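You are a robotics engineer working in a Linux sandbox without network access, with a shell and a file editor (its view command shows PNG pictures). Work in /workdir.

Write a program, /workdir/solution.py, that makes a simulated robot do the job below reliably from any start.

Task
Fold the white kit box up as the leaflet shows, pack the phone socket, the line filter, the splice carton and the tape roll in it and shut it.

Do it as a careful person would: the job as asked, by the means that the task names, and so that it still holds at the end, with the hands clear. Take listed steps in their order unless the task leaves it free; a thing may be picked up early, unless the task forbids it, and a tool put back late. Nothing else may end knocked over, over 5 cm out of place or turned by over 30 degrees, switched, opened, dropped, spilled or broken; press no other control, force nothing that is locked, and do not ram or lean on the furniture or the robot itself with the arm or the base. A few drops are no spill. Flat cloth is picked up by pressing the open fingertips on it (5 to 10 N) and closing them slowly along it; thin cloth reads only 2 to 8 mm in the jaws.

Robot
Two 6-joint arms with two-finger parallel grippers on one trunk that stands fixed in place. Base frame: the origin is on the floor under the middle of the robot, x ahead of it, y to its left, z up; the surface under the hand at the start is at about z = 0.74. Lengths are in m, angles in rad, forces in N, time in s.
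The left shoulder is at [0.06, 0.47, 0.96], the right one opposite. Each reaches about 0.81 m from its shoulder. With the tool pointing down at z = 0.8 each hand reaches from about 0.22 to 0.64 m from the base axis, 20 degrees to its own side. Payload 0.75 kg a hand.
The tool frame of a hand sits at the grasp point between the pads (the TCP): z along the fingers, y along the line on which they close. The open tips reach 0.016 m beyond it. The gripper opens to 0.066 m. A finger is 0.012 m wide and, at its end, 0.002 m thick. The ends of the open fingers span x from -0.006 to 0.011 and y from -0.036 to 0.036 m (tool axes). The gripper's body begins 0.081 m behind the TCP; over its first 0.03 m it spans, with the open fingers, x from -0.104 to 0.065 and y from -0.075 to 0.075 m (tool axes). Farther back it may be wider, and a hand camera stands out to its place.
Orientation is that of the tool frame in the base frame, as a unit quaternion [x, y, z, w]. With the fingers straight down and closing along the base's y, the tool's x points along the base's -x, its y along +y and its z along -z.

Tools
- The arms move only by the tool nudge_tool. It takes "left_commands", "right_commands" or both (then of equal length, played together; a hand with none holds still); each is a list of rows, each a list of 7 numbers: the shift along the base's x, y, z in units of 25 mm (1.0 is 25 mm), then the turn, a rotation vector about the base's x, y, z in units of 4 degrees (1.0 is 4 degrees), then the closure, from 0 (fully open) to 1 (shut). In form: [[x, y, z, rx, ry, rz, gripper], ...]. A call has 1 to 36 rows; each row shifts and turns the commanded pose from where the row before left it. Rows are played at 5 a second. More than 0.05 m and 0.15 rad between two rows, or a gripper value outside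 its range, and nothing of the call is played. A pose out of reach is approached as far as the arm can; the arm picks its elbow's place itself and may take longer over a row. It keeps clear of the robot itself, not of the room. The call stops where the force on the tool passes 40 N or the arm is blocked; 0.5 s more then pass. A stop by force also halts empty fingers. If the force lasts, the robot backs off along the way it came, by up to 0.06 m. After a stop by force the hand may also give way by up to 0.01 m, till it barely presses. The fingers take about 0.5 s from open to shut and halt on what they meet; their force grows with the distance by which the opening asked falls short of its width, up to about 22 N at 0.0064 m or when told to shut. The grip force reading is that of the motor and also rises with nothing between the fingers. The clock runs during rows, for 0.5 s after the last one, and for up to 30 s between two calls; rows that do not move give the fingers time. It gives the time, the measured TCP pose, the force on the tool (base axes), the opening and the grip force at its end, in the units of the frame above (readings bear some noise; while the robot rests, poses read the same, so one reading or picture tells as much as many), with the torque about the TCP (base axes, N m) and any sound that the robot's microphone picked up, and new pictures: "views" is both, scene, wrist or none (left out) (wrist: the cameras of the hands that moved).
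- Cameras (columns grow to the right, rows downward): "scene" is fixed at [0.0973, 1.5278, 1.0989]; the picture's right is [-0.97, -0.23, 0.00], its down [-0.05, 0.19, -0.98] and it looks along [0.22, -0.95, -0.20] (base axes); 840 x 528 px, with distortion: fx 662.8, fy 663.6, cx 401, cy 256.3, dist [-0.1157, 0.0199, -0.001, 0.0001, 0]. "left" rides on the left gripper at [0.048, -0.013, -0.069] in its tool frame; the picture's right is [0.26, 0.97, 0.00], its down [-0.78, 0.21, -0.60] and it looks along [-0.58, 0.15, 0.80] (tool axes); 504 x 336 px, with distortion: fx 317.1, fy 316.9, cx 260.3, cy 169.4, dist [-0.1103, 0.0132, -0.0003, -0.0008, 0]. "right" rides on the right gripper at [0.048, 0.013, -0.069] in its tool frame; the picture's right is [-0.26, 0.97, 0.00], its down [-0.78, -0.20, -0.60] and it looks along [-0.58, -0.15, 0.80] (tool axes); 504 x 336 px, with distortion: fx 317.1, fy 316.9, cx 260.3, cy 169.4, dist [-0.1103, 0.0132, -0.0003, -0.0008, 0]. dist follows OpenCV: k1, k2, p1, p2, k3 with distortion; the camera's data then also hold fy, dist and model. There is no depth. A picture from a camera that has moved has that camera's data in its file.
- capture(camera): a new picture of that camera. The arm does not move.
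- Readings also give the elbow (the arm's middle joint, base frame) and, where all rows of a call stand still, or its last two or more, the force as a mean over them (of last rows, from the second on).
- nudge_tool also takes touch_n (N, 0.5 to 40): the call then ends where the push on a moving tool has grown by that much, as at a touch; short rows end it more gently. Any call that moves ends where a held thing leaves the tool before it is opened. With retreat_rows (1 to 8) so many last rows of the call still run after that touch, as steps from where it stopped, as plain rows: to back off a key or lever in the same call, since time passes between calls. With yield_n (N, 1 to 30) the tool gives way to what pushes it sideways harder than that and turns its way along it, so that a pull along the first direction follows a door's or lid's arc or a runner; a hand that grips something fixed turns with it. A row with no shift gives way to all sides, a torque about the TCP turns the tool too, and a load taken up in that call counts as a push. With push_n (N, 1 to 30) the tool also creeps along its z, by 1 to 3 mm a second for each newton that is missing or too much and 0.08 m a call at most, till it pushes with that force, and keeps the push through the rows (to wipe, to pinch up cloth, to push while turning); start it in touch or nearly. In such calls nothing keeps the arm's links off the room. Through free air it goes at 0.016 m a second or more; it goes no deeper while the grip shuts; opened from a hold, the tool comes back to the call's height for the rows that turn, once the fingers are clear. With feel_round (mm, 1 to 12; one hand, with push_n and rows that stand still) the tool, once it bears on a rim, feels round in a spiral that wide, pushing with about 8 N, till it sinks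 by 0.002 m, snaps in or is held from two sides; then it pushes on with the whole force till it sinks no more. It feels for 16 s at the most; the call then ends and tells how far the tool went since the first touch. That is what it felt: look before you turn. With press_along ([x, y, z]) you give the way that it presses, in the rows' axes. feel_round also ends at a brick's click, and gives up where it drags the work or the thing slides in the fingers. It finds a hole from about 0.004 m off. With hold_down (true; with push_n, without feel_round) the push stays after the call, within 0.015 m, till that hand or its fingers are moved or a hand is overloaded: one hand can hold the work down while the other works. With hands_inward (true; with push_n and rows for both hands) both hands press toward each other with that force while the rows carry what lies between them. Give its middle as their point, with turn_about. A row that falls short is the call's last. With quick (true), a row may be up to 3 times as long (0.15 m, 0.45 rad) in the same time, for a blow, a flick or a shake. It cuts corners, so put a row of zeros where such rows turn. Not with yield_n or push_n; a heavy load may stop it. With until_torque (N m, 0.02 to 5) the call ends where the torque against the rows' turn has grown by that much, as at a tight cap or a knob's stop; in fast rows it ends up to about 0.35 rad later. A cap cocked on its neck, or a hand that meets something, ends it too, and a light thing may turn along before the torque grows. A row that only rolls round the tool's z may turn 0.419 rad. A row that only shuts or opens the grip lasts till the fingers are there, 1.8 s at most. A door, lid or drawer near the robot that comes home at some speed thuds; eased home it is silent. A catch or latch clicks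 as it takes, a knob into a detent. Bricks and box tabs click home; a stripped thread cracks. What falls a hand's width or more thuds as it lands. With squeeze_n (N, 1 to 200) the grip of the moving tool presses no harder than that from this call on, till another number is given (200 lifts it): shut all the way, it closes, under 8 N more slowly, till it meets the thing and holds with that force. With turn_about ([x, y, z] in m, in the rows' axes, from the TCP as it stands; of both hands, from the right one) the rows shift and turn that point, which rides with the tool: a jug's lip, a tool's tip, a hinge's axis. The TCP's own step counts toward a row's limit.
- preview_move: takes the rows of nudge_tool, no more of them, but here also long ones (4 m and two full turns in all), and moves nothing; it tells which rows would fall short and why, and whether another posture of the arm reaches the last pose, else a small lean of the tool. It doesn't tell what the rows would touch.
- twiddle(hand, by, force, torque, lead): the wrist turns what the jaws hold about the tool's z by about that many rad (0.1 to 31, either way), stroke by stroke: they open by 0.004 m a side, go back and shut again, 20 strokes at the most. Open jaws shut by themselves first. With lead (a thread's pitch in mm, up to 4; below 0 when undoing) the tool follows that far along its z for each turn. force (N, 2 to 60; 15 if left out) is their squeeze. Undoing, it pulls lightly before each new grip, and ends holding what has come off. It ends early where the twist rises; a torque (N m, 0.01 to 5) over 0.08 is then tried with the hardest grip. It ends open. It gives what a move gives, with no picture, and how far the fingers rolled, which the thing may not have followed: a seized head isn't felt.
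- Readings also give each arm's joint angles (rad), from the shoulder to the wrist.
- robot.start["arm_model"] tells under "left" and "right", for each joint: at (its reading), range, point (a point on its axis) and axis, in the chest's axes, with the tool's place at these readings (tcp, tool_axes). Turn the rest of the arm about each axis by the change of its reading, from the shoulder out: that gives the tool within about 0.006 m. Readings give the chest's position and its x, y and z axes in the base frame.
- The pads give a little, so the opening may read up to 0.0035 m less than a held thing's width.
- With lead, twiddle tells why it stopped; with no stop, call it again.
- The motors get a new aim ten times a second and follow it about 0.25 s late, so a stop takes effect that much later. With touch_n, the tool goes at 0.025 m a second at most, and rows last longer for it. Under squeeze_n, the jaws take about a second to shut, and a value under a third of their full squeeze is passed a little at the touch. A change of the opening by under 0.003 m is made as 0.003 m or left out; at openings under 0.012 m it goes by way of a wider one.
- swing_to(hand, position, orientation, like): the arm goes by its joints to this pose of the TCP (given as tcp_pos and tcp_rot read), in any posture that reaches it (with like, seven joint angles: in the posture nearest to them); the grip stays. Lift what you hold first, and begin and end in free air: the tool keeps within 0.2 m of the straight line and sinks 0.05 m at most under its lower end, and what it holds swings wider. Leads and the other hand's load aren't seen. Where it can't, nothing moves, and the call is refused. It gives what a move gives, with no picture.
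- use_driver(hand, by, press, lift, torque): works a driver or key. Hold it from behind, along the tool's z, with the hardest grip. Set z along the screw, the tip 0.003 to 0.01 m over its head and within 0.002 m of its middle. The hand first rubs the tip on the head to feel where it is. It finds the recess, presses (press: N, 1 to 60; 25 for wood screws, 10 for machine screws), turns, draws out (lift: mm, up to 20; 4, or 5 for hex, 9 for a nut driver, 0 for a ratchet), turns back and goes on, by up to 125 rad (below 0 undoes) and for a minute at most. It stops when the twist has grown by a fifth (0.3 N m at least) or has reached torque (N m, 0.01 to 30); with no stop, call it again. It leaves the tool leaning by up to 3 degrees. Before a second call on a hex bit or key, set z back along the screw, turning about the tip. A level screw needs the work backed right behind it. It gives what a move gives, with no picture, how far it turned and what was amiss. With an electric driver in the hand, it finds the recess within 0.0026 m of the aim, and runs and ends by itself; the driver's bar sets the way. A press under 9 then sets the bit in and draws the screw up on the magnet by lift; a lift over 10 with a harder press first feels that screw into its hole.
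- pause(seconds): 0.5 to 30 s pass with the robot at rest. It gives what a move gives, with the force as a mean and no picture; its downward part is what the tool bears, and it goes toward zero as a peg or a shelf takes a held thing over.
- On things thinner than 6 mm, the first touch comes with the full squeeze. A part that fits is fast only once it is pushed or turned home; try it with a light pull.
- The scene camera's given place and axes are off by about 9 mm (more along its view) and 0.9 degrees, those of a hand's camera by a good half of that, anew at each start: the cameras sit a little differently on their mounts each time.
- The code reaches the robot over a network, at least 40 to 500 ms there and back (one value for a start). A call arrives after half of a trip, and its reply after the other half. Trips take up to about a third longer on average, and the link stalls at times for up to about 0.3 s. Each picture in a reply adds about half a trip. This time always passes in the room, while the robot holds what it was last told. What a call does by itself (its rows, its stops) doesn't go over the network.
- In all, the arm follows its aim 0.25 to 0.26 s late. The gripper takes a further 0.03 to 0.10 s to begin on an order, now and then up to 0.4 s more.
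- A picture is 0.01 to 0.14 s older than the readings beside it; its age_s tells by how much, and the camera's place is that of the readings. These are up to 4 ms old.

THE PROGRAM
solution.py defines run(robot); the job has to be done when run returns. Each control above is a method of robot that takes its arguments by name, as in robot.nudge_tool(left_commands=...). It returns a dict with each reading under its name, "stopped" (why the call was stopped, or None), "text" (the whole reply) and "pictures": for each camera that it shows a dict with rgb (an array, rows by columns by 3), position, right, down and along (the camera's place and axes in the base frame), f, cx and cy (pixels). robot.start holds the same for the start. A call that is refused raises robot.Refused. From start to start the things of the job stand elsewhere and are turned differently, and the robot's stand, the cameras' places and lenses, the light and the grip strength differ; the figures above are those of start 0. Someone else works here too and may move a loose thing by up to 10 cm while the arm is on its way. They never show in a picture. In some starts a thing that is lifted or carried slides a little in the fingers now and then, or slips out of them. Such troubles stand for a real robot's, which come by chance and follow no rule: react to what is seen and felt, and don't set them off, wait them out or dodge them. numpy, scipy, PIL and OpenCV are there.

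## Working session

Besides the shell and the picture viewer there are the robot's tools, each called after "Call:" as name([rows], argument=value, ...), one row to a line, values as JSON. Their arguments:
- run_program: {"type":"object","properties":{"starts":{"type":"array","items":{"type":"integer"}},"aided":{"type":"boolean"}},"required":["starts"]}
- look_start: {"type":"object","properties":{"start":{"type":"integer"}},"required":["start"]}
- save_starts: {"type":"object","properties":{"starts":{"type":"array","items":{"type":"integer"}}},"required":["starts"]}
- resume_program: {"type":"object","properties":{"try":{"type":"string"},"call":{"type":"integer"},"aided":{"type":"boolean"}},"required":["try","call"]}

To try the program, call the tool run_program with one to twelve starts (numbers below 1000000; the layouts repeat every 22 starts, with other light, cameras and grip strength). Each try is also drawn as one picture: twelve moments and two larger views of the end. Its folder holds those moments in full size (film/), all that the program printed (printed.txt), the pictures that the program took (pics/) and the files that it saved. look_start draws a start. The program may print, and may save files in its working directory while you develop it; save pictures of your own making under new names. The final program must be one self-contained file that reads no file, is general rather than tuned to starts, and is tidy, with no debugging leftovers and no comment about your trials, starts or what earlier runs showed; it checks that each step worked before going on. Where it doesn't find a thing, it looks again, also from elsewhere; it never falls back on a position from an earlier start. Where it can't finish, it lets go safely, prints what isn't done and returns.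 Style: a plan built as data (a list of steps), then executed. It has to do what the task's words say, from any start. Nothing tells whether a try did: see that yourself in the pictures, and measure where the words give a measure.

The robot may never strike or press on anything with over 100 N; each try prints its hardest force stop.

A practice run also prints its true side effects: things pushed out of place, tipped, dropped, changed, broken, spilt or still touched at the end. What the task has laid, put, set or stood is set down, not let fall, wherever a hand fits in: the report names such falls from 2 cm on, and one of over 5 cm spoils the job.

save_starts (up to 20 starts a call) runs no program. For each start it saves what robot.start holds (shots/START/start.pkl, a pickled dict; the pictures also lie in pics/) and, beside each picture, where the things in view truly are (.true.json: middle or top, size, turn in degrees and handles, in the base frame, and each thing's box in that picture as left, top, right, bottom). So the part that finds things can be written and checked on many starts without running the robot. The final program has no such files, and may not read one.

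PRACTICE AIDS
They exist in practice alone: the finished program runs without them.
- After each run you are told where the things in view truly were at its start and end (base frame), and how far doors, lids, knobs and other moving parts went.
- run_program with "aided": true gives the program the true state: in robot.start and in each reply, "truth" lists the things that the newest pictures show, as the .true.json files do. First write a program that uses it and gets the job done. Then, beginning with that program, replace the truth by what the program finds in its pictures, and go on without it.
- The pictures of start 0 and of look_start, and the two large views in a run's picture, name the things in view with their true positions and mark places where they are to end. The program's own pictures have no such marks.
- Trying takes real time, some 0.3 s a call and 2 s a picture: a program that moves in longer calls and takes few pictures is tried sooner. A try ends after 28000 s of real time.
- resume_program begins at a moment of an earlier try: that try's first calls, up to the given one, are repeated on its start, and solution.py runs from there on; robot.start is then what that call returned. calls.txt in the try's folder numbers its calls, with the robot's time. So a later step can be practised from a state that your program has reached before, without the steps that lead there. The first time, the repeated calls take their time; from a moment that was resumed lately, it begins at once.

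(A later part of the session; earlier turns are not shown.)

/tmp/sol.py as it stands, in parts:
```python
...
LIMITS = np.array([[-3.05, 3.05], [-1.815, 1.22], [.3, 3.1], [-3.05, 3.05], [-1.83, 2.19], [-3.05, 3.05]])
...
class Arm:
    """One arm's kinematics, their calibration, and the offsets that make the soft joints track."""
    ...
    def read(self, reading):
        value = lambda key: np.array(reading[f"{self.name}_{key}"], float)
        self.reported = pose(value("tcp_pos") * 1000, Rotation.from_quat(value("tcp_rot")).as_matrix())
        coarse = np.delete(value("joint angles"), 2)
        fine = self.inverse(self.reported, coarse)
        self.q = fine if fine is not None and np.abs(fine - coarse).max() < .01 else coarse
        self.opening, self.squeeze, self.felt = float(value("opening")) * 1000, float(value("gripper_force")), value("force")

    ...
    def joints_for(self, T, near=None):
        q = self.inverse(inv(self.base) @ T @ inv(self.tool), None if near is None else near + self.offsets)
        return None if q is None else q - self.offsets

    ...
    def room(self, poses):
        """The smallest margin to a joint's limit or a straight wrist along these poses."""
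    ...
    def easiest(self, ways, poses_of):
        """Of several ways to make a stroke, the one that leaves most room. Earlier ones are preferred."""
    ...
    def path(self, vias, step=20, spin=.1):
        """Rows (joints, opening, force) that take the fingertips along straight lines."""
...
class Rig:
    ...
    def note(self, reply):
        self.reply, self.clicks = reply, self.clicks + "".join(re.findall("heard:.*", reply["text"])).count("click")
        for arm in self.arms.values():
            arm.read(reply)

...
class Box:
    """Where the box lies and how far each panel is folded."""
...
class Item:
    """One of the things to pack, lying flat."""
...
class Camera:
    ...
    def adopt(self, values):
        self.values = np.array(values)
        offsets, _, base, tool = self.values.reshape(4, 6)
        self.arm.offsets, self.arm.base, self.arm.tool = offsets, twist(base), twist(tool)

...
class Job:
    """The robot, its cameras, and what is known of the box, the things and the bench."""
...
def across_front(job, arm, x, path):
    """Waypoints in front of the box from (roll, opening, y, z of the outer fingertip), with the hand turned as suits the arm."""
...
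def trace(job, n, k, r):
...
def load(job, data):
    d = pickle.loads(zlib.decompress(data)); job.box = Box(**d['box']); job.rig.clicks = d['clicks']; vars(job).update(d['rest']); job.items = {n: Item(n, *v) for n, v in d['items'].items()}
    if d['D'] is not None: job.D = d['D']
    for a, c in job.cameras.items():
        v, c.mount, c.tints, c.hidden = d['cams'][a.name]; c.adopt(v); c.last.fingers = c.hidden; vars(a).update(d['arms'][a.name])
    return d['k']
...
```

```bash
cd /workdir; awk '{c=substr($1,2)+0} c>=564 && c<=589' runs/069_start451/trace.txt | sed 's/|.*//' | cut -c1-150; echo; awk '{c=substr($1,2)+0} c>=516 && c<=530' runs/069_start453/trace.txt | sed 's/|.*//' | cut -c1-150; sed -n '/phone socket packed/,/line filter packed/p' runs/069_start453/out.txt | cut -c1-120
```

```text
c564 t1682 park:1102 picture_from:1129 l[-87,270,258]e[2,-1,-1] w47.9/48 g0 F7 
c565 t1688 picture_from:1130 overlook:1887 r[215,-264,102]e[1,0,2] w66.1/66 g0 F11 
c566 t1690 transfer:1913 pack:2018 r[244,-262,60]e[0,1,2] w66.1/66 g0 F18 
c567 t1691 transfer:1914 pack:2018 r[244,-262,42]e[0,1,1] w66.1/66 g0 F4 
c568 t1693 transfer:1917 pack:2018 r[244,-263,14]e[-1,0,1] w66.1/66 g0 F4 
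c569 t1695 transfer:1920 pack:2018 r[240,-264,9]e[-4,-1,-4] w0.0/0 g16 F18 
c570 t1697 withdraw:1115 reach:2080 r[238,-265,2]e[-3,-1,-6] w11.9/12 g0 F6 
c571 t1699 withdraw:1115 reach:2080 r[225,-275,77]e[-2,2,0] w11.9/12 g0 F17 
c572 t1700 withdraw:1115 reach:2080 r[227,-275,138]e[0,1,1] w11.9/12 g0 F5 
c573 t1705 park:1102 withdraw:1118 r[-74,-529,259]e[0,0,0] w11.9/12 g0 F6 
c574 t1712 picture_from:1130 view:1145 l[-62,120,171]e[3,1,0] w66.1/66 g0 F8 
c575 t1717 park:1102 picture_from:1129 l[-86,269,258]e[2,-1,0] w66.1/66 g0 F8 
c576 t1721 picture_from:1130 view:1145 r[102,-188,226]e[-1,0,1] w65.8/66 g0 F11 
c577 t1726 picture_from:1130 overlook:1887 r[256,-284,66]e[0,2,2] w65.8/66 g0 F8 
c578 t1729 transfer:1913 pack:2018 r[331,-308,63]e[0,0,2] w65.8/66 g0 F19 spli[3,4,-53]t0 
c579 t1730 transfer:1914 pack:2018 r[330,-308,45]e[0,0,1] w65.8/66 g0 F3 spli[3,4,-34]t0 
c580 t1732 transfer:1917 pack:2018 r[331,-307,18]e[0,1,2] w65.8/66 g0 F18 spli[2,3,-7]t0 
c581 t1734 transfer:1920 pack:2018 r[333,-308,19]e[2,0,3] w45.5/0 g22 F16 spli[-3,7,-7]t1 
c582 t1741 deliver:1937 transfer:1923 r[-44,-163,33]e[0,1,0] w45.5/0 g22 F10 spli[-4,4,-7]t1 
c583 t1742 deliver:1943 transfer:1923 r[-43,-160,22]e[1,4,6] w0.0/0 g17 F5 spli[12,27,-12]t0 
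c584 t1745 deliver:1949 transfer:1923 r[-45,-167,32]e[-1,-2,-1] w52.8/53 g0 F10 spli[18,43,-21]t0 
c585 t1746 swing:367 park:1102 l[-88,271,256]e[0,0,0] w66.1/66 g0 F3 
c586 t1747 park:1102 picture_from:1129 l[-89,271,258]e[-1,0,0] w66.1/66 g0 F5 
c587 t1748 swing:367 picture_from:1130 r[-46,-169,27]e[-2,-5,-6] w52.8/53 g0 F2 
c588 t1752 picture_from:1130 view:1145 r[-29,-147,222]e[-1,1,0] w65.1/66 g0 F10 
c589 t1758 park:1102 picture_from:1129 r[-77,-529,259]e[0,1,0] w65.1/66 g0 F6 

c516 t1510 picture_from:1130 view:1145 l[-75,261,193]e[1,0,0] w63.7/66 g0 F4 
c517 t1522 picture_from:1130 overlook:1887 l[76,529,95]e[3,2,1] w63.7/66 g0 F9 
c518 t1524 transfer:1913 pack:2014 l[94,520,51]e[3,1,2] w63.7/66 g0 F9 phon[-2,-1,-41]t0 
c519 t1525 transfer:1914 pack:2014 l[91,518,31]e[1,-1,-1] w63.7/66 g0 F4 phon[0,1,-21]t0 
c520 t1526 transfer:1917 pack:2014 l[92,519,3]e[2,0,-1] w63.7/66 g0 F4 phon[-1,0,7]t0 
c521 t1528 transfer:1920 pack:2014 l[92,519,3]e[2,0,-1] w54.1/0 g22 F4 phon[-1,1,7]t0 
c522 t1531 deliver:1937 transfer:1923 l[83,428,52]e[36,317,-43] w0.0/0 g18 F6 phon[-2,24,-42]t0 
c523 t1533 withdraw:1115 reach:2080 l[82,427,53]e[-1,-1,0] w12.2/12 g0 F1 
c524 t1534 withdraw:1115 reach:2080 l[80,427,121]e[-3,-1,-1] w12.2/12 g0 F5 
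c525 t1536 withdraw:1115 reach:2080 l[78,426,183]e[-4,-1,0] w12.2/12 g0 F4 
c526 t1537 swing:367 park:1102 r[-95,-533,257]e[0,0,-1] w56.4/56 g0 F3 
c527 t1538 park:1102 withdraw:1118 r[-91,-529,258]e[0,0,0] w56.4/56 g0 F7 
c528 t1539 swing:367 park:1102 l[78,426,181]e[-5,-1,-2] w12.2/12 g0 F3 
c529 t1542 park:1102 withdraw:1118 l[-83,272,258]e[1,1,-1] w12.2/12 g0 F7 
c530 t1546 picture_from:1130 view:1145 l[-49,109,198]e[-1,0,0] w66.0/66 g0 F9 
# 21 phone socket packed c516 t1510
  plan l phone  n21 tilt0 skew0 -> 412,82 
  see c517 phone  472,650 e1,-1
  plan l phone  n21 tilt0 skew0 -> 412,82 
   ! 522 stopped in row 8 (left hand): the held thing left the tool; the commanded pose is now the measured one
  TROUBLE c522 the phone socket has slipped
  look c530 0.90 d0.9 0.5,0.1,-0.2
  see c531 phone  464,581 e1,1
  plan l phone  n21 tilt0 skew0 -> 412,82 
  see c532 phone  463,582 e1,1
  plan l phone  n21 tilt0 skew0 -> 412,82 
# 22 line filter packed c540 t1578
```

```bash
cd /workdir; sed -n '/inner wall creased/,/phone socket packed/p' runs/069_start444/out.txt | cut -c1-150;  awk '{c=substr($1,2)+0} c>=425 && c<=495' runs/069_start444/trace.txt | sed 's/LW.*//; s/ g[0-9]* / /' | cut -c1-150
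```

```text
# 17 inner wall creased c405 t1131
  look c421 0.98 d0.9 -0.1,1.4,-0.2 FW9/9 WT59/58
# 18 inner wall rolled and its tabs home c421 t1181
  TROUBLE c436 the right hand does not reach [374.  52. 764.]
  look c445 0.99 d1.0 0.2,1.5,-0.2 FW49/49 WT69/71 LS83/82 RS77/78 LFE82/81 RFE77/77
   ! 465 heard: click, click
   ! 466 right hand out of reach, approached as far as the arm can: row 1 (row 1: the arm can't take that pose from this posture; short by 
# 19 back ears in c469 t1335
  look c470 0.99 d0.9 -0.2,2.4,-0.0
   ! 483 stopped in row 4 (left hand): the force on the tool passed its limit at 55 N ; the commanded pose is now the measured one
  TROUBLE c483 a move was stopped: stopped in row 4 (left hand): 
  look c494 0.98 d0.9 -1.5,2.6,-0.6 RBE59/60 LBE-3/-4
  look c495+ 0.93 d0.6 -1.0,2.4,-0.4 RBE59/60 LBE-4/-4
  look c502 0.99 d0.7 -0.7,1.8,-0.2
  look c522 0.99 d1.3 -0.1,2.1,-0.1 RBE87/88 LBE84/84
  look c523+ 0.93 d0.6 -0.0,2.3,-0.2 RBE87/88 LBE84/84
# 20 back wall and lid up c523 t1506
  look c537 0.74 d1.0 0.9,0.6,-0.7 BW19/16 LID6/9
  look c538+ 0.88 d0.7 0.7,1.0,-0.5 BW17/16 LID8/9
# 21 phone socket packed c538 t1569
c425 t1193 settle:381 holding:1442 l[0,61,8]e[0,0,0] w41.4/40 F6 | -0.1,1.4,-0.1 LS72 RS70 LFE68 RFE69 LBE-6 RBE-5 FW9 
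c426 t1194 holding:1443 __enter__:141 l[3,62,3]e[3,1,-1] w41.3/40 F14 | -0.3,1.4,-0.1 LS72 RS70 LFE68 RFE69 LBE-6 RBE-5 FW9 RW93
c427 t1199 roll_inner_wall:1630 inner_wall_rolled:1679 r[-9,-182,69]e[1,0,1] w65.9/66 F8 | -0.3,1.4,-0.1 LS72 RS70 LFE68 RFE69 LBE-6 RBE-5 FW9 WT46 IW
c428 t1204 roll_inner_wall:1637 inner_wall_rolled:1679 r[-8,-92,66]e[2,-4,-1] w65.9/66 F4 | -0.3,1.6,-0.2 LS70 RS68 LFE82 RFE81 LBE-6 RBE-5 FW69 WT46 
c429 t1205 roll_inner_wall:1637 inner_wall_rolled:1679 r[-4,-80,69]e[6,-5,0] w65.9/66 F11 | -0.3,1.8,-0.2 LS71 RS68 LFE99 RFE100 LBE-6 RBE-5 FW88 WT39
c430 t1207 roll_inner_wall:1637 inner_wall_rolled:1679 r[-8,-83,60]e[2,-3,0] w46.3/46 F3 | -0.3,1.8,-0.2 LS72 RS70 LFE100 RFE102 LBE-6 RBE-5 FW90 WT36
c431 t1210 roll_inner_wall:1637 inner_wall_rolled:1679 r[-4,-75,56]e[6,3,12] w34.9/35 F15 | -0.3,1.8,-0.2 LS82 RS81 LFE110 RFE113 LBE-6 RBE-5 FW93 WT5
c432 t1215 roll_inner_wall:1637 inner_wall_rolled:1679 r[-10,-88,66]e[0,-1,-1] w65.9/66 F12 | -0.2,2.0,-0.2 LS83 RS79 LFE87 RFE86 LBE-6 RBE-5 FW74 WT4
c433 t1216 roll_inner_wall:1637 inner_wall_rolled:1679 r[-5,-79,69]e[5,-4,0] w65.9/66 F11 | -0.2,2.2,-0.1 LS83 RS78 LFE91 RFE96 LBE-6 RBE-5 FW88 WT43 
c434 t1217 roll_inner_wall:1637 inner_wall_rolled:1679 r[-7,-83,59]e[3,-3,-2] w46.3/46 F2 | -0.2,2.2,-0.1 LS82 RS79 LFE94 RFE98 LBE-6 RBE-5 FW90 WT42 
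c435 t1224 roll_inner_wall:1637 inner_wall_rolled:1679 r[-7,-79,47]e[3,-1,4] w36.0/35 F15 | -0.8,2.2,-0.1 LS89 RS89 LFE90 RFE91 LBE-6 RBE-5 FW90 WT78 
c436 t1226 roll_inner_wall:1640 inner_wall_rolled:1679 r[-6,-81,34]e[4,2,8] w26.3/26 F13 | -0.8,2.2,-0.1 LS90 RS90 LFE90 RFE90 LBE-6 RBE-5 FW90 WT101 
c437 t1228 withdraw:1115 reach:2080 r[-4,-82,38]e[2,0,4] w26.5/26 F15 | -0.0,3.0,0.3 LS90 RS90 LFE90 RFE90 LBE-6 RBE-5 FW88 WT96 IW28
c438 t1230 withdraw:1115 reach:2080 r[-21,-93,102]e[1,-1,1] w26.0/26 F16 | -0.0,3.0,0.3 LS82 RS78 LFE81 RFE77 LBE-6 RBE-5 FW49 WT54 IW17
c439 t1231 withdraw:1115 reach:2080 r[-20,-93,164]e[1,-1,2] w26.0/26 F5 | 0.0,3.1,0.2 LS82 RS78 LFE81 LBE-6 RBE-5 FW49 WT54 IW17
c440 t1232 withdraw:1115 reach:2080 l[3,64,4]e[0,0,1] w41.4/41 F8 | 0.0,3.1,0.2 LS82 RS78 LFE81 LBE-6 RBE-5 FW49 WT54 IW17
c441 t1234 withdraw:1115 reach:2080 l[1,103,60]e[0,0,0] w41.4/41 F9 | 0.0,3.1,0.2 LS82 RS78 LFE81 LBE-6 RBE-5 FW49 WT54 IW17
c442 t1235 withdraw:1115 reach:2080 l[2,103,122]e[1,0,1] w41.4/41 F6 | -0.0,3.0,0.3 LS82 RS78 LFE81 RFE77 LBE-6 RBE-5 FW49 WT54 IW17
c443 t1240 park:1102 withdraw:1118 r[-86,-538,259]e[-1,-1,1] w26.0/26 F7 | 0.0,3.0,0.2 LS82 RS78 RFE77 LBE-6 RBE-5 IW17 
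c444 t1245 park:1102 withdraw:1118 l[-82,260,260]e[-1,-3,2] w41.4/41 F4 | 0.0,3.0,0.2 LS82 RS78 LFE81 LBE-6 RBE-5 
c445 t1249 picture_from:1130 view:1145 l[-81,-52,203]e[-2,-2,1] w65.7/66 F9 | -0.0,3.0,0.3 LS82 RS78 LFE81 RFE77 LBE-6 RBE-5 FW49 WT54 IW17
c446 t1273 holding:1439 __enter__:141 l[-2,59,104]e[-2,-2,1] w41.6/40 F8 | 0.2,1.5,-0.2 LS82 RS78 LFE81 RFE77 LBE-6 RBE-5 FW49 WT54 IW17
c447 t1275 holding:1441 __enter__:141 l[-1,59,9]e[-1,-2,2] w41.6/40 F6 | 0.2,1.5,-0.3 LS82 RS78 LFE81 RFE77 LBE-6 RBE-5 FW49 IW17
c448 t1276 settle:381 holding:1442 l[-1,59,7]e[-1,-2,-1] w41.6/40 F2 | 0.2,1.5,-0.3 LS82 RS78 LFE81 RFE77 LBE-6 RBE-5 FW49 IW17
c449 t1277 settle:381 holding:1442 l[-1,61,6]e[-1,0,-1] w41.6/40 F7 | 0.2,1.5,-0.3 LS82 RS78 LFE81 RFE77 LBE-6 RBE-5 FW49 IW17
c450 t1279 holding:1443 __enter__:141 l[0,61,3]e[0,0,-1] w41.6/40 F17 | 0.2,1.5,-0.3 LS82 RS78 LFE81 RFE77 LBE-6 RBE-5 FW49 IW17
c451 t1283 roll_inner_wall:1630 inner_wall_rolled:1679 r[-9,-183,69]e[1,-2,1] w65.9/66 F8 | 0.2,1.5,-0.2 LS82 RS78 LFE81 RFE77 LBE-6 RBE-5 FW49 WT54 I
c452 t1288 roll_inner_wall:1637 inner_wall_rolled:1679 r[-10,-91,66]e[0,-2,-1] w65.9/66 F4 | 0.2,1.7,-0.1 LS78 RS74 LFE85 RFE84 LBE-6 RBE-5 FW71 WT54 
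c453 t1289 roll_inner_wall:1637 inner_wall_rolled:1679 r[-6,-80,70]e[4,-5,0] w65.9/66 F11 | 0.4,1.9,0.1 LS78 RS74 LFE97 RFE101 LBE-6 RBE-5 FW88 WT45 I
c454 t1290 roll_inner_wall:1637 inner_wall_rolled:1679 r[-9,-83,60]e[1,-3,-1] w46.1/46 F4 | 0.4,2.1,-0.1 LS79 RS75 LFE100 RFE103 LBE-6 RBE-5 FW90 WT42
c455 t1295 roll_inner_wall:1637 inner_wall_rolled:1679 r[-6,-79,49]e[4,0,5] w36.3/35 F14 | 0.4,2.1,-0.1 LS87 RS87 LFE93 RFE97 LBE-6 RBE-5 FW89 WT69 IW
c456 t1300 roll_inner_wall:1637 inner_wall_rolled:1679 r[-11,-88,67]e[-1,-1,0] w65.9/66 F12 | 1.0,2.1,-0.1 LS84 RS79 LFE87 RFE86 LBE-6 RBE-5 FW75 WT51
c457 t1301 roll_inner_wall:1637 inner_wall_rolled:1679 r[-6,-79,70]e[4,-4,0] w65.9/66 F11 | 1.0,2.1,-0.1 LS84 RS79 LFE92 RFE99 LBE-6 RBE-5 FW89 WT48 I
c458 t1302 roll_inner_wall:1637 inner_wall_rolled:1679 r[-8,-83,59]e[2,-3,-2] w46.3/46 F4 | 1.0,2.1,-0.1 LS82 RS79 LFE95 RFE99 LBE-6 RBE-5 FW89 WT46 I
c459 t1309 roll_inner_wall:1637 inner_wall_rolled:1679 r[-8,-80,47]e[2,-1,3] w35.1/35 F15 | 1.0,2.1,-0.1 LS88 RS88 LFE91 RFE91 LBE-6 RBE-5 FW88 WT77 I
c460 t1311 roll_inner_wall:1640 inner_wall_rolled:1679 r[-6,-83,33]e[4,1,7] w27.3/26 F14 | 1.2,2.1,-0.2 LS90 RS90 LFE90 RFE90 LBE-6 RBE-5 FW90 WT100 I
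c461 t1312 roll_inner_wall:1643 inner_wall_rolled:1679 r[-8,-84,13]e[2,2,6] w20.2/22 F14 | 1.2,2.1,-0.2 LS90 RS90 LFE90 RFE90 LBE-6 RBE-5 FW90 WT102 I
c462 t1314 click_tabs:1650 inner_wall_rolled:1684 r[-8,-91,14]e[2,1,7] w5.5/0 F7 | 1.2,2.5,-0.2 LS89 RS89 LFE90 RFE90 LBE-6 RBE-5 FW90 WT74 IW106
c463 t1317 click_tabs:1652 inner_wall_rolled:1684 r[-11,-92,6]e[-1,1,-1] w6.3/5 F11 | 1.2,2.1,-0.2 LS89 RS89 LFE90 RFE90 LBE-6 RBE-5 FW90 WT87 IW93
c464 t1320 click_tabs:1653 inner_wall_rolled:1684 r[-12,-95,3]e[-2,-2,-4] w11.8/11 F9 | 1.2,2.1,-0.2 LS89 RS89 LFE90 RFE90 LBE-6 RBE-5 FW90 WT88 IW93
c465 t1323 click_tabs:1654 inner_wall_rolled:1684 r[-13,-92,3]e[-3,0,-4] w5.9/0 F8 | 0.1,1.3,-0.2 LS89 RS89 LFE90 RFE90 LBE-6 RBE-5 FW90 WT88 IW92
c466 t1324 click_tabs:1656 inner_wall_rolled:1684 r[-13,-92,3]e[-3,0,-4] w5.9/12 F12 | 0.1,1.3,-0.2 LS89 RS89 LFE90 RFE90 LBE-6 RBE-5 FW90 WT88 IW92
c467 t1327 click_tabs:1660 inner_wall_rolled:1684 r[-16,-99,55]e[-6,-8,-14] w23.7/24 F5 | 0.1,1.3,-0.2 LS89 RS89 LFE90 RFE90 LBE-6 RBE-5 FW90 WT88 IW9
c468 t1333 park:1102 holding:1445 r[-96,-547,243]e[-6,-8,-16] w23.7/24 F7 | 0.3,1.3,-0.4 LS89 RS89 LFE90 LBE-6 RBE-5 FW90 WT88 IW92
c469 t1335 holding:1446 __exit__:148 l[1,60,104]e[1,-1,1] w41.6/40 F4 | -0.8,2.3,-0.2 LS89 RS89 LFE90 RFE90 LBE-6 RBE-5 FW90 WT88 IW92
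c470 t1339 picture_from:1130 view:1145 l[-45,24,162]e[-3,-4,3] w65.7/66 F10 | -0.8,2.3,-0.2 LS89 RS89 LFE90 RFE90 LBE-6 RBE-5 FW90 WT88 IW92
c471 t1346 park:1102 holding:1438 l[-81,259,259]e[-1,-2,0] w65.7/66 F6 | -0.1,2.6,-0.1 LS89 RS89 LBE-6 RBE-5 WT88 
c472 t1351 holding:1439 __enter__:141 r[-6,-97,89]e[-6,-10,-14] w54.9/56 F9 | -0.2,2.4,-0.0 LS89 RS89 LFE90 RFE90 LBE-6 FW90 WT88 IW92 
c473 t1353 holding:1441 __enter__:141 r[-5,-96,49]e[-5,-9,-11] w54.6/56 F10 | -0.2,2.8,-0.2 LS89 RS89 LFE91 RFE91 LBE-6 RBE-5 FW90 WT88 IW92
c474 t1354 settle:381 holding:1442 r[-4,-94,49]e[-4,-7,-11] w54.7/56 F12 | 0.9,4.4,-0.0 LS89 RS89 LFE90 RFE91 LBE-6 RBE-5 FW90 WT88 IW92
c475 t1355 settle:381 holding:1442 r[0,-92,54]e[0,-5,-6] w54.9/56 F4 | 1.1,6.0,0.3 LS89 RS89 LFE90 RFE90 LBE-6 RBE-5 FW90 WT88 IW92
c476 t1357 holding:1443 __enter__:141 r[1,-91,51]e[1,-4,-4] w54.6/56 F21 | 1.1,6.0,0.3 LS89 RS89 LFE90 RFE90 LBE-6 RBE-5 FW90 WT88 IW92
c477 t1362 fold_ear:1530 back_ears_in:1559 l[123,115,92]e[1,-3,2] w7.6/8 F5 | 1.1,6.0,0.3 LS89 RS89 LFE90 RFE90 RBE-5 FW90 WT88 IW92 RW93
c478 t1363 fold_ear:1532 back_ears_in:1559 l[119,116,31]e[-3,-3,1] w7.6/8 F3 | 1.1,6.0,0.3 LS89 RS89 LFE90 RFE90 RBE-5 FW90 WT88 IW92 RW93
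c479 t1366 fold_ear:1533 back_ears_in:1559 l[96,82,32]e[11,18,2] w45.4/46 F12 | -40.0,9.9,-14.0 RS89 LFE90 RFE90 RBE104 FW90 WT88 IW92 RW93
c480 t1370 fold_ear:1535 back_ears_in:1559 l[95,79,32]e[10,15,2] w45.5/46 F12 | -42.4,10.1,-15.0 RS89 LFE90 RFE90 RBE111 FW90 WT88 IW92 RW93
c481 t1372 fold_ear:1536 back_ears_in:1559 l[81,114,92]e[0,0,2] w52.4/52 F6 | -54.1,6.8,-9.6 LS89 RS89 LFE90 RFE90 RBE60 FW90 WT88 IW92 RW93
c482 t1375 fold_ear:1530 back_ears_in:1559 l[-124,117,90]e[-2,-2,0] w7.4/8 F6 | -53.7,7.2,-9.5 LS89 RS89 LFE90 RFE90 LBE-6 FW90 WT88 IW92 
c483 t1376 fold_ear:1532 back_ears_in:1559 l[-119,113,50]e[3,-5,20] w7.4/8 F3 | -48.2,3.7,-7.9 tilt3 LS92 RS89 LFE90 RFE90 LBE-4 FW90 WT88 IW92 BW3 
c484 t1378 withdraw:1115 reach:2080 r[-14,-108,8]e[0,0,0] w54.9/55 F3 | -48.0,3.7,-7.9 LS92 RS89 LFE90 RFE90 FW90 WT88 IW92 
c485 t1379 withdraw:1115 reach:2080 r[-13,-154,58]e[-2,-1,-3] w54.9/55 F11 | -48.1,3.8,-7.8 LS92 LFE90 RFE90 RBE60 FW90 WT88 IW92 
c486 t1381 withdraw:1115 reach:2080 r[-12,-153,121]e[-1,0,-1] w54.9/55 F7 | -48.0,3.7,-7.9 LS92 RFE90 RBE60 FW90 WT88 IW92 
c487 t1382 withdraw:1115 reach:2080 l[-118,110,51]e[0,-1,0] w7.8/8 F4 | -48.0,3.7,-7.9 LS92 RFE90 RBE60 FW90 WT88 IW92 
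c488 t1384 withdraw:1115 reach:2080 l[-111,139,113]e[0,-1,-1] w7.4/8 F5 | -48.1,3.8,-7.8 LS92 LFE90 RFE90 LBE-4 RBE60 FW90 WT88 IW92 
c489 t1385 withdraw:1115 reach:2080 l[-110,141,174]e[1,1,-1] w7.4/8 F4 | -48.0,3.7,-7.9 LS92 RS89 LFE90 RFE90 LBE-4 FW90 WT88 IW92 
c490 t1386 swing:367 park:1102 r[-12,-154,117]e[-1,-1,-4] w54.9/55 F3 | -48.0,3.7,-7.9 LS92 RS89 LFE90 RFE90 LBE-4 FW90 WT88 IW92 
c491 t1391 park:1102 withdraw:1118 r[-89,-537,258]e[-1,1,0] w54.9/55 F7 | -47.8,3.7,-7.9 LS92 RS89 LBE-4 RBE60 WT88 
c492 t1392 swing:367 park:1102 l[-110,141,174]e[1,1,0] w7.4/8 F2 | -47.8,3.7,-7.9 LS92 RS89 LBE-4 RBE60 WT88 
c493 t1396 park:1102 withdraw:1118 l[-79,260,259]e[1,-1,0] w7.4/8 F4 | -47.8,3.7,-7.9 LS92 RS89 LBE-4 RBE60 WT88 
c494 t1401 picture_from:1130 view:1145 l[-63,-19,171]e[-1,-1,1] w65.7/66 F14 | -48.0,3.7,-7.9 LS92 RS89 LFE90 RFE90 LBE-4 RBE60 FW90 WT88 IW92
c495 t1411 picture_from:1130 view:1145 l[77,52,193]e[1,0,0] w65.7/66 F8 | -1.5,2.6,-0.6 LS92 RS89 RFE90 LBE-4 RBE60 FW90 WT88 IW92 RW92
```

```bash
cd /workdir; cat > lg.py <<'E'
import pickle,zlib,sys,numpy as np
def log(run): return [x if isinstance(x,tuple) else pickle.loads(zlib.decompress(x)) for x in pickle.load(open(f'/workdir/runs/{run}/log.pkl','rb'))]
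if __name__=='__main__':
    L=log(sys.argv[1])
    for c in map(int,sys.argv[2:]):
        n,k,r=L[c]; print(c,n,{a:(np.round(b,2).tolist() if 'commands' in a else b) for a,b in k.items()}); print('   ',' | '.join(l for l in r['text'].split('\n') if not l.startswith(('chest','left_')))[:900])
E
python3 lg.py 069_start444 465 466 467; grep -c "out of reach" runs/06[6-9]*/out.txt | grep -v ":0"
```

```text
465 nudge_tool {'right_commands': [[0.0, 0.0, 0.0, 0.0, -0.0, -0.0, 0.89], [0.0, 0.0, 0.0, 0.0, 0.0, 0.0, 0.94], [0.0, 0.0, 0.0, 0.0, 0.0, 0.0, 1.0], [-0.0, 0.0, -0.0, 0.0, 0.0, -0.0, 1.0], [0.0, 0.0, 0.0, 0.0, 0.0, 0.0, 1.0], [0.0, 0.0, 0.0, 0.0, 0.0, 0.0, 1.0], [0.0, 0.0, 0.0, 0.0, 0.0, 0.0, 1.0], [-0.1, -0.15, -0.34, -0.23, 0.17, -0.04, 1.0], [-0.11, -0.16, -0.34, -0.24, 0.18, -0.04, 1.0], [0.0, 0.0, 0.0, 0.0, 0.0, -0.0, 1.0], [0.0, 0.0, 0.0, 0.0, 0.0, 0.0, 1.0], [0.0, 0.0, 0.0, 0.0, 0.0, 0.0, 1.0]], 'squeeze_n': 6}
    time_s: 1323.1 | right_tcp_pos: [0.3708, 0.0555, 0.7618] | right_tcp_rot: [-0.007, 0.984, 0.002, 0.179] | right_force: [-2.8, -4.2, 6.5] | right_mean force: [-1.22, -1.79, 7.06] | right_ft_torque: [0.3, -0.2, 0.0] | right_opening: 0.0059 | right_gripper_force: 6.7 | right_joint angles: [1.14, 1.086, 0.0, 0.819, -0.361, 1.103, 1.267] | right_elbow: [0.182, -0.2039, 1.047] | right joints allow a turn about the tool's z of: [1.745, -4.189] | heard: click, click
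466 nudge_tool {'right_commands': [[-0.0, 0.0, 0.0, 0.0, 0.0, -0.0, 0.95], [0.0, 0.0, 0.0, 0.0, 0.0, 0.0, 0.91], [0.0, 0.0, 0.0, 0.0, 0.0, 0.0, 0.86], [0.0, 0.0, 0.0, 0.0, 0.0, 0.0, 0.82], [0.21, 0.31, 0.67, 0.47, -0.35, 0.08, 0.82]]}
    time_s: 1324.4 | right_tcp_pos: [0.3708, 0.0557, 0.7618] | right_tcp_rot: [-0.007, 0.984, 0.003, 0.179] | right_force: [4.2, 11.0, 0.9] | right_ft_torque: [-0.2, 0.06, -0.06] | right_opening: 0.0059 | right_gripper_force: 6.8 | right_joint angles: [1.14, 1.086, 0.0, 0.819, -0.361, 1.101, 1.267] | right_elbow: [0.182, -0.2039, 1.047] | right hand out of reach, approached as far as the arm can: row 1 (row 1: the arm can't take that pose from this posture; short by 0.0 m and 0.052 rad) | right joints allow a turn about the tool's z of: [1.745, -4.189]
467 nudge_tool {'right_commands': [[-0.0, 0.0, 0.0, 0.0, 0.0, -0.0, 0.73], [0.0, 0.0, 0.0, 0.0, 0.0, 0.0, 0.64], [0.08, 0.34, 1.6, 0.55, -0.21, 0.09, 0.64], [-0.04, 0.0, 0.62, 0.0, -0.0, 0.01, 0.64], [-0.04, 0.0, 0.62, 0.0, -0.0, 0.01, 0.64], [-0.04, 0.0, 0.62, 0.0, -0.0, 0.01, 0.64]], 'squeeze_n': 200}
    time_s: 1327.1 | right_tcp_pos: [0.3679, 0.0487, 0.8134] | right_tcp_rot: [-0.009, 0.983, 0.011, 0.183] | right_force: [0.2, 1.1, -4.6] | right_ft_torque: [0.08, -0.09, -0.06] | right_opening: 0.0237 | right_gripper_force: 0.0 | right_joint angles: [1.14, 0.948, 0.0, 0.916, -0.36, 1.121, 1.253] | right_elbow: [0.176, -0.217, 1.086] | right joints allow a turn about the tool's z of: [1.745, -4.189]
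runs/066_start236/out.txt:6
runs/066_start241/out.txt:2
runs/068_start346/out.txt:1
runs/068_start351/out.txt:1
runs/069_start444/out.txt:1
runs/069_start446/out.txt:1
runs/069_start453/out.txt:1
runs/069_start461/out.txt:1
```

```bash
cd /workdir; cat > an62.py <<'E'
from lg import *
import glob,re,os
for d in sorted(glob.glob('runs/06[2-9]_start*')):
    if not os.path.exists(d+'/log.pkl'): continue
    if 'out of reach' not in open(d+'/out.txt').read(): continue
    try: L=log(d[5:])
    except Exception as e: continue
    T={l.split()[0]:l for l in open(d+'/trace.txt')}
    for c,(n,k,r) in enumerate(L):
        if 'out of reach' in r.get('text',''):
            t=[l for l in r['text'].split('\n') if 'out of reach' in l][0]; h='right' if t.startswith('right') else 'left'
            rows=k[h+'_commands']; prev=[x for x in L[:c] if 'time_s' in x[2]][-1][2]
            e=lambda c:(re.search(h[0]+r'\[.*?\]e(\[.*?\])',T.get(f'c{c}','')) or [0,''])[1]
            print(d[5:],c,T[f'c{c}'].split()[2],h,'rows',len(rows),'dt',round(r['time_s']-prev['time_s'],1),'w',r[h+'_opening'],round((1-rows[-1][6])*.066,4),r['stopped'],e(c),e(c+1),t.split('arm can:')[1].replace("the arm can't take that pose from this posture","posture")[:110],np.round(r[h+'_joint angles'],2).tolist())
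E
python3 an62.py
```

```text
062_start111 43 seat:1283 left rows 5 dt 1.2 w 0.065 0.0658 None [0,1,27] [0,0,0]  row 3 (row 3: the arm would meet the robot's body; short by 0.009 m and 0.0 rad) [1.03, 0.38, 0.0, 2.04, 0.09, 0.72, -0.32]
062_start111 53 seat:1283 left rows 5 dt 1.2 w 0.065 0.0658 None [0,0,31] [0,0,0]  row 3 (row 3: the arm would meet the robot's body; short by 0.014 m and 0.0 rad) [1.03, 0.37, 0.0, 2.04, 0.09, 0.74, -0.31]
062_start111 63 seat:1283 left rows 5 dt 1.1 w 0.065 0.0658 None [0,0,29]   row 3 (row 3: the arm would meet the robot's body; short by 0.012 m and 0.0 rad) [1.03, 0.38, 0.0, 2.03, 0.09, 0.74, -0.32]
062_start126 47 seat:1283 left rows 5 dt 1.4 w 0.066 0.0658 None [1,1,5] [1,0,0]  row 4 (row 4: the arm would meet the robot's body; short by 0.004 m and 0.0 rad) [1.08, 0.52, 0.0, 1.91, -0.07, 0.69, -0.33]
062_start126 57 seat:1283 left rows 5 dt 1.5 w 0.066 0.0658 None [0,0,5] [1,-1,0]  row 4 (row 4: the arm would meet the robot's body; short by 0.003 m and 0.0 rad) [1.09, 0.52, 0.0, 1.91, -0.08, 0.7, -0.31]
062_start126 67 seat:1283 left rows 5 dt 1.4 w 0.066 0.0658 None [0,1,6]   row 4 (row 4: the arm would meet the robot's body; short by 0.004 m and 0.0 rad) [1.09, 0.51, 0.0, 1.91, -0.08, 0.69, -0.31]
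064_start131 404 click_tabs:1612 right rows 5 dt 1.8 w 0.0058 0.012 None [-2,0,-6] [0,-2,-1]  row 1 (row 1: posture; short by 0.0 m and 0.052 rad) [1.14, 1.05, 0.0, 0.89, -0.36, 1.06, 1.23]
066_start236 428 click_tabs:1636 right rows 5 dt 1.5 w 0.006 0.012 None [-3,0,-6] [0,0,0]  row 1 (row 1: posture; short by 0.0 m and 0.052 rad) [1.1, 1.08, 0.0, 0.79, -0.21, 1.13, 1.15]
066_start236 461 click_tabs:1636 right rows 5 dt 1.5 w 0.0057 0.012 None [-2,-1,-4] [0,0,0]  row 1 (row 1: posture; short by 0.0 m and 0.052 rad) [1.19, 1.01, 0.0, 1.02, -0.56, 0.94, 1.45]
066_start236 496 click_tabs:1636 right rows 5 dt 1.5 w 0.0057 0.012 None [-2,0,-4]   row 1 (row 1: posture; short by 0.0 m and 0.052 rad) [1.19, 1.02, 0.0, 0.99, -0.55, 0.96, 1.44]
066_start241 407 click_tabs:1636 right rows 5 dt 1.3 w 0.0059 0.012 None [-3,1,-5] [0,0,0]  row 1 (row 1: posture; short by 0.0 m and 0.052 rad) [1.14, 1.05, 0.0, 0.88, -0.36, 1.06, 1.23]
068_start346 411 click_tabs:1651 right rows 5 dt 1.6 w 0.0058 0.012 None [-2,0,-6] [-4,-8,-17]  row 1 (row 1: the arm is stretched; short by 0.0 m and 0.052 rad) [1.11, 1.12, 0.0, 0.73, -0.2, 1.16, 1.16]
069_start444 466 click_tabs:1656 right rows 5 dt 1.3 w 0.0059 0.012 None [-3,0,-4] [-6,-8,-14]  row 1 (row 1: posture; short by 0.0 m and 0.052 rad) [1.14, 1.09, 0.0, 0.82, -0.36, 1.1, 1.27]
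069_start446 446 click_tabs:1656 right rows 5 dt 1.7 w 0.0059 0.012 None [-2,0,-6] [-5,-8,-17]  row 1 (row 1: posture; short by 0.0 m and 0.052 rad) [1.09, 1.07, 0.0, 0.83, -0.21, 1.17, 1.21]
069_start453 469 click_tabs:1656 right rows 5 dt 1.8 w 0.006 0.012 None [-2,-1,-6] [-5,-7,-14]  row 1 (row 1: posture; short by 0.0 m and 0.052 rad) [1.07, 1.06, 0.0, 0.84, -0.18, 1.15, 1.11]
069_start461 436 click_tabs:1656 right rows 5 dt 1.5 w 0.006 0.012 None [-2,0,-7] [-6,-8,-16]  row 1 (row 1: the arm is stretched; short by 0.0 m and 0.052 rad) [1.1, 1.1, 0.0, 0.76, -0.21, 1.18, 1.12]
```

```bash
cd /workdir; cat > st.py <<'E'
# job from a run's saved state:  job=state('069_start444',421)
import pickle,zlib,glob,sys
exec(''.join(open(f).read() for f in sorted(glob.glob('/workdir/src/[a-m]_*.py'))))
from lg import log
def state(run,call):
    L=log(run); S=pickle.load(open(f'/workdir/runs/{run}/states.pkl','rb')); c=max(k for k in S if k<=call); d=pickle.loads(zlib.decompress(S[c]))
    class R: start=dict(L[0][2]); Refused=Exception
    job=Job(R); job.rig.note([x for x in L[:c+1] if 'left_tcp_pos' in x[2]][-1][2])
    job.box = Box(**d['box']); job.rig.clicks = d['clicks']; vars(job).update(d['rest']); job.items = {n: Item(n, *v) for n, v in d['items'].items()}
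    for a, cam in job.cameras.items():
        v, cam.mount, cam.tints, cam.hidden = d['cams'][a.name]; cam.adopt(v); cam.last.fingers = cam.hidden; vars(a).update(d['arms'][a.name])
    return job
E
cat > an63.py <<'E'
exec(open('st.py').read())
path=[(45, 66, -205, 45),(45, 66, -175, 12), (45, 66, -158, 3.5), (45, 66, -138, 3.5), (45, 66, -132, 12),(46, 66, -128, 27), (52, 66, -119, 36), (58, 66, -106, 39),(60, 66, -92, 41),(60, 46, -92, 41),(40, 45, -93, 41), (26, 41, -94, 40), (12, 35, -95.5, 40),(58, 30, -94, 41), (54, 19, -95, 40), (48, 17, -95, 39), (30, 24, -95.5, 39), (12, 35, -95.5, 40),(30, 42, -96, 40), (58, 48, -96, 40), (58, 66, -97, 40), (58, 66, -105, 39),(10, 33, -96, 33), (8, 26, -96, 24), (4, 23, -96, 13), (0, 22, -97, 7)]
import re
for d in sorted(glob.glob('runs/069_start*')):
    c=int(re.search(r'tabs home c(\d+)',open(d+'/out.txt').read())[1]); job=state(d[5:],c); arm=job.right; out=[]
    def spy(ways,poses_of):
        for w in ways:
            P=poses_of(w); qs=[arm.joints_for(T) for T in P]
            if not w[1]: out.append(f"{w[0]}:{arm.room(P):.2f}/"+('none' if any(q is None for q in qs) else f"{min(min((q-LIMITS[:,0]).min(),(LIMITS[:,1]-q).min()) for q in qs):.2f}"))
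        r=Arm.easiest(arm,ways,poses_of); out.append(str(r)); return r
    arm.easiest=spy; across_front(job,arm,-10,path); print(d[14:],np.round([job.box.x,job.box.y,job.box.yaw]),*out)
E
python3 an63.py
```

```text
443 [386. 135.  -0.] 0:0.01/0.01 -12:0.17/0.17 -20:-1.28/0.22 -28:-1.50/0.25 (-12, False)
444 [383. 138.   0.] 0:-9.00/none -12:0.02/0.02 -20:-1.37/0.10 -28:-1.56/0.14 (-12, False)
446 [384. 135.  -0.] 0:-0.07/-0.07 -12:0.12/0.12 -20:-1.43/0.17 -28:-1.63/0.20 (-12, False)
447 [384. 134.   0.] 0:-9.00/none -12:0.08/0.08 -20:-1.42/0.14 -28:-1.62/0.17 (-12, False)
448 [382. 132.   0.] 0:-0.07/-0.07 -12:0.13/0.13 -20:-1.35/0.18 -28:-1.56/0.21 (-12, False)
449 [387. 141.   1.] 0:-9.00/none -12:-0.07/-0.07 -20:0.06/0.06 -28:-1.42/0.12 (-20, False)
451 [385. 132.  -0.] 0:0.02/0.02 -12:0.16/0.16 -20:-1.48/0.20 -28:-1.69/0.22 (-12, False)
453 [385. 135.   1.] 0:-0.05/-0.05 -12:0.14/0.14 -20:-1.32/0.19 -28:-1.54/0.22 (-12, False)
454 [386. 137.   0.] 0:-9.00/none -12:0.09/0.09 -20:0.15/0.15 -28:-1.52/0.19 (-20, False)
457 [382. 135.   0.] 0:-9.00/none -12:0.11/0.11 -20:-1.41/0.17 -28:-1.61/0.19 (-12, False)
459 [387. 139.   1.] 0:-9.00/none -12:0.09/0.09 -20:-1.38/0.16 -28:-1.58/0.19 (-12, False)
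461 [382. 136.  -1.] 0:-9.00/none -12:0.09/0.09 -20:-1.34/0.15 -28:-1.54/0.18 (-12, False)
```

```bash
cd /workdir; for s in 449 454 446; do echo == $s; sed -n '/phone socket packed/,/all four/p' runs/069_start$s/out.txt | grep -B4 -A3 TROUBLE | grep -v "plan\|look" | cut -c1-90; done; grep -h "^c52[4-9] \|^c55[1-5] " runs/069_start449/trace.txt | sed 's/|.*//' | cut -c1-130;  grep -h "^c48[3-7] " runs/069_start454/trace.txt | sed 's/|.*//' | cut -c1-130; grep -h "^c50[7-9] \|^c51[01] " runs/069_start446/trace.txt | sed 's/|.*//' | cut -c1-130
```

```text
== 449
  see c524 splice 335,-37 e2,-0
  TROUBLE c529 a finger has landed on the splice carton
  see c536 splice 330,-98 e2,0
--
  see c550 tape r 670,-187 e3,0
  TROUBLE c555 a finger has landed on the tape roll
  see c563 tape r 673,-188 e4,0
== 454
  see c482 phone  338,-36 e2,0
  TROUBLE c487 a finger has landed on the phone socket
  see c494 phone  324,-89 e2,0
== 446
  see c507 tape r 638,-120 e1,0
  see c507 line f 540,-74 e4,6
  see c518 line f 544,-124 e2,-0
c524 t1588 picture_from:1130 overlook:1887 l[-67,-163,96]e[-1,-3,2] w64.0/66 g0 F16 
c525 t1589 transfer:1913 pack:2014 l[-47,-164,52]e[2,-3,3] w64.0/66 g0 F18 spli[-7,-33,-42]t0 
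c526 t1591 transfer:1914 pack:2014 l[-47,-163,34]e[2,-2,2] w64.0/66 g0 F5 spli[-10,-50,-23]t0 
c527 t1592 settle:381 transfer:1915 l[-47,-161,32]e[2,0,0] w64.0/66 g0 F12 spli[-10,-52,-21]t0 
c528 t1593 settle:381 transfer:1915 l[-48,-160,28]e[0,2,-4] w64.0/66 g0 F21 spli[-9,-53,-18]t0 
c529 t1596 transfer:1917 pack:2014 l[-46,-167,21]e[3,-5,17] w65.3/66 g0 F25 spli[-9,-53,-10]t0 
c551 t1679 transfer:1913 pack:2018 r[285,-310,53]e[-1,1,2] w65.0/66 g0 F19 tape[0,-4,-46]t0 
c552 t1680 transfer:1914 pack:2018 r[285,-311,32]e[-1,0,-3] w65.0/66 g0 F10 tape[1,-3,-24]t0 
c553 t1681 settle:381 transfer:1915 r[290,-309,40]e[4,1,5] w65.0/66 g0 F9 tape[-4,-5,-32]t0 
c554 t1683 settle:381 transfer:1915 r[290,-308,40]e[4,2,5] w65.0/66 g0 F22 tape[-5,-6,-33]t0 
c555 t1684 transfer:1917 pack:2018 r[290,-309,14]e[4,2,7] w65.0/66 g0 F18 tape[-4,-5,-7]t0 
c483 t1323 transfer:1913 pack:2014 l[-46,-170,51]e[0,0,3] w66.0/66 g0 F18 
c484 t1324 transfer:1914 pack:2014 l[-45,-170,33]e[0,0,2] w66.0/66 g0 F4 phon[-16,-48,-23]t0 
c485 t1326 settle:381 transfer:1915 l[-45,-169,31]e[0,1,-1] w66.0/66 g0 F19 phon[-16,-49,-21]t0 
c486 t1326 settle:381 transfer:1915 l[-45,-171,33]e[0,-1,1] w66.0/66 g0 F5 phon[-17,-47,-22]t0 
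c487 t1328 transfer:1917 pack:2014 l[-43,-174,20]e[2,-4,16] w65.5/66 g0 F18 phon[-16,-48,-10]t0 
c507 t1414 picture_from:1130 overlook:1887 r[166,-219,90]e[0,1,1] w64.5/66 g0 F15 
c508 t1415 transfer:1913 pack:2018 r[164,-183,52]e[1,0,2] w64.5/62 g0 F17 line[19,-24,-42]t0 
c509 t1417 transfer:1914 pack:2018 r[163,-184,34]e[0,-1,1] w64.5/62 g0 F2 line[32,-43,-24]t0 
c510 t1418 transfer:1917 pack:2018 r[162,-182,10]e[-1,2,6] w64.5/62 g0 F15 line[33,-45,3]t8 
c511 t1420 transfer:1920 pack:2018 r[161,-183,3]e[-2,1,-2] w0.0/0 g26 F5 line[8,-49,7]t0 
```

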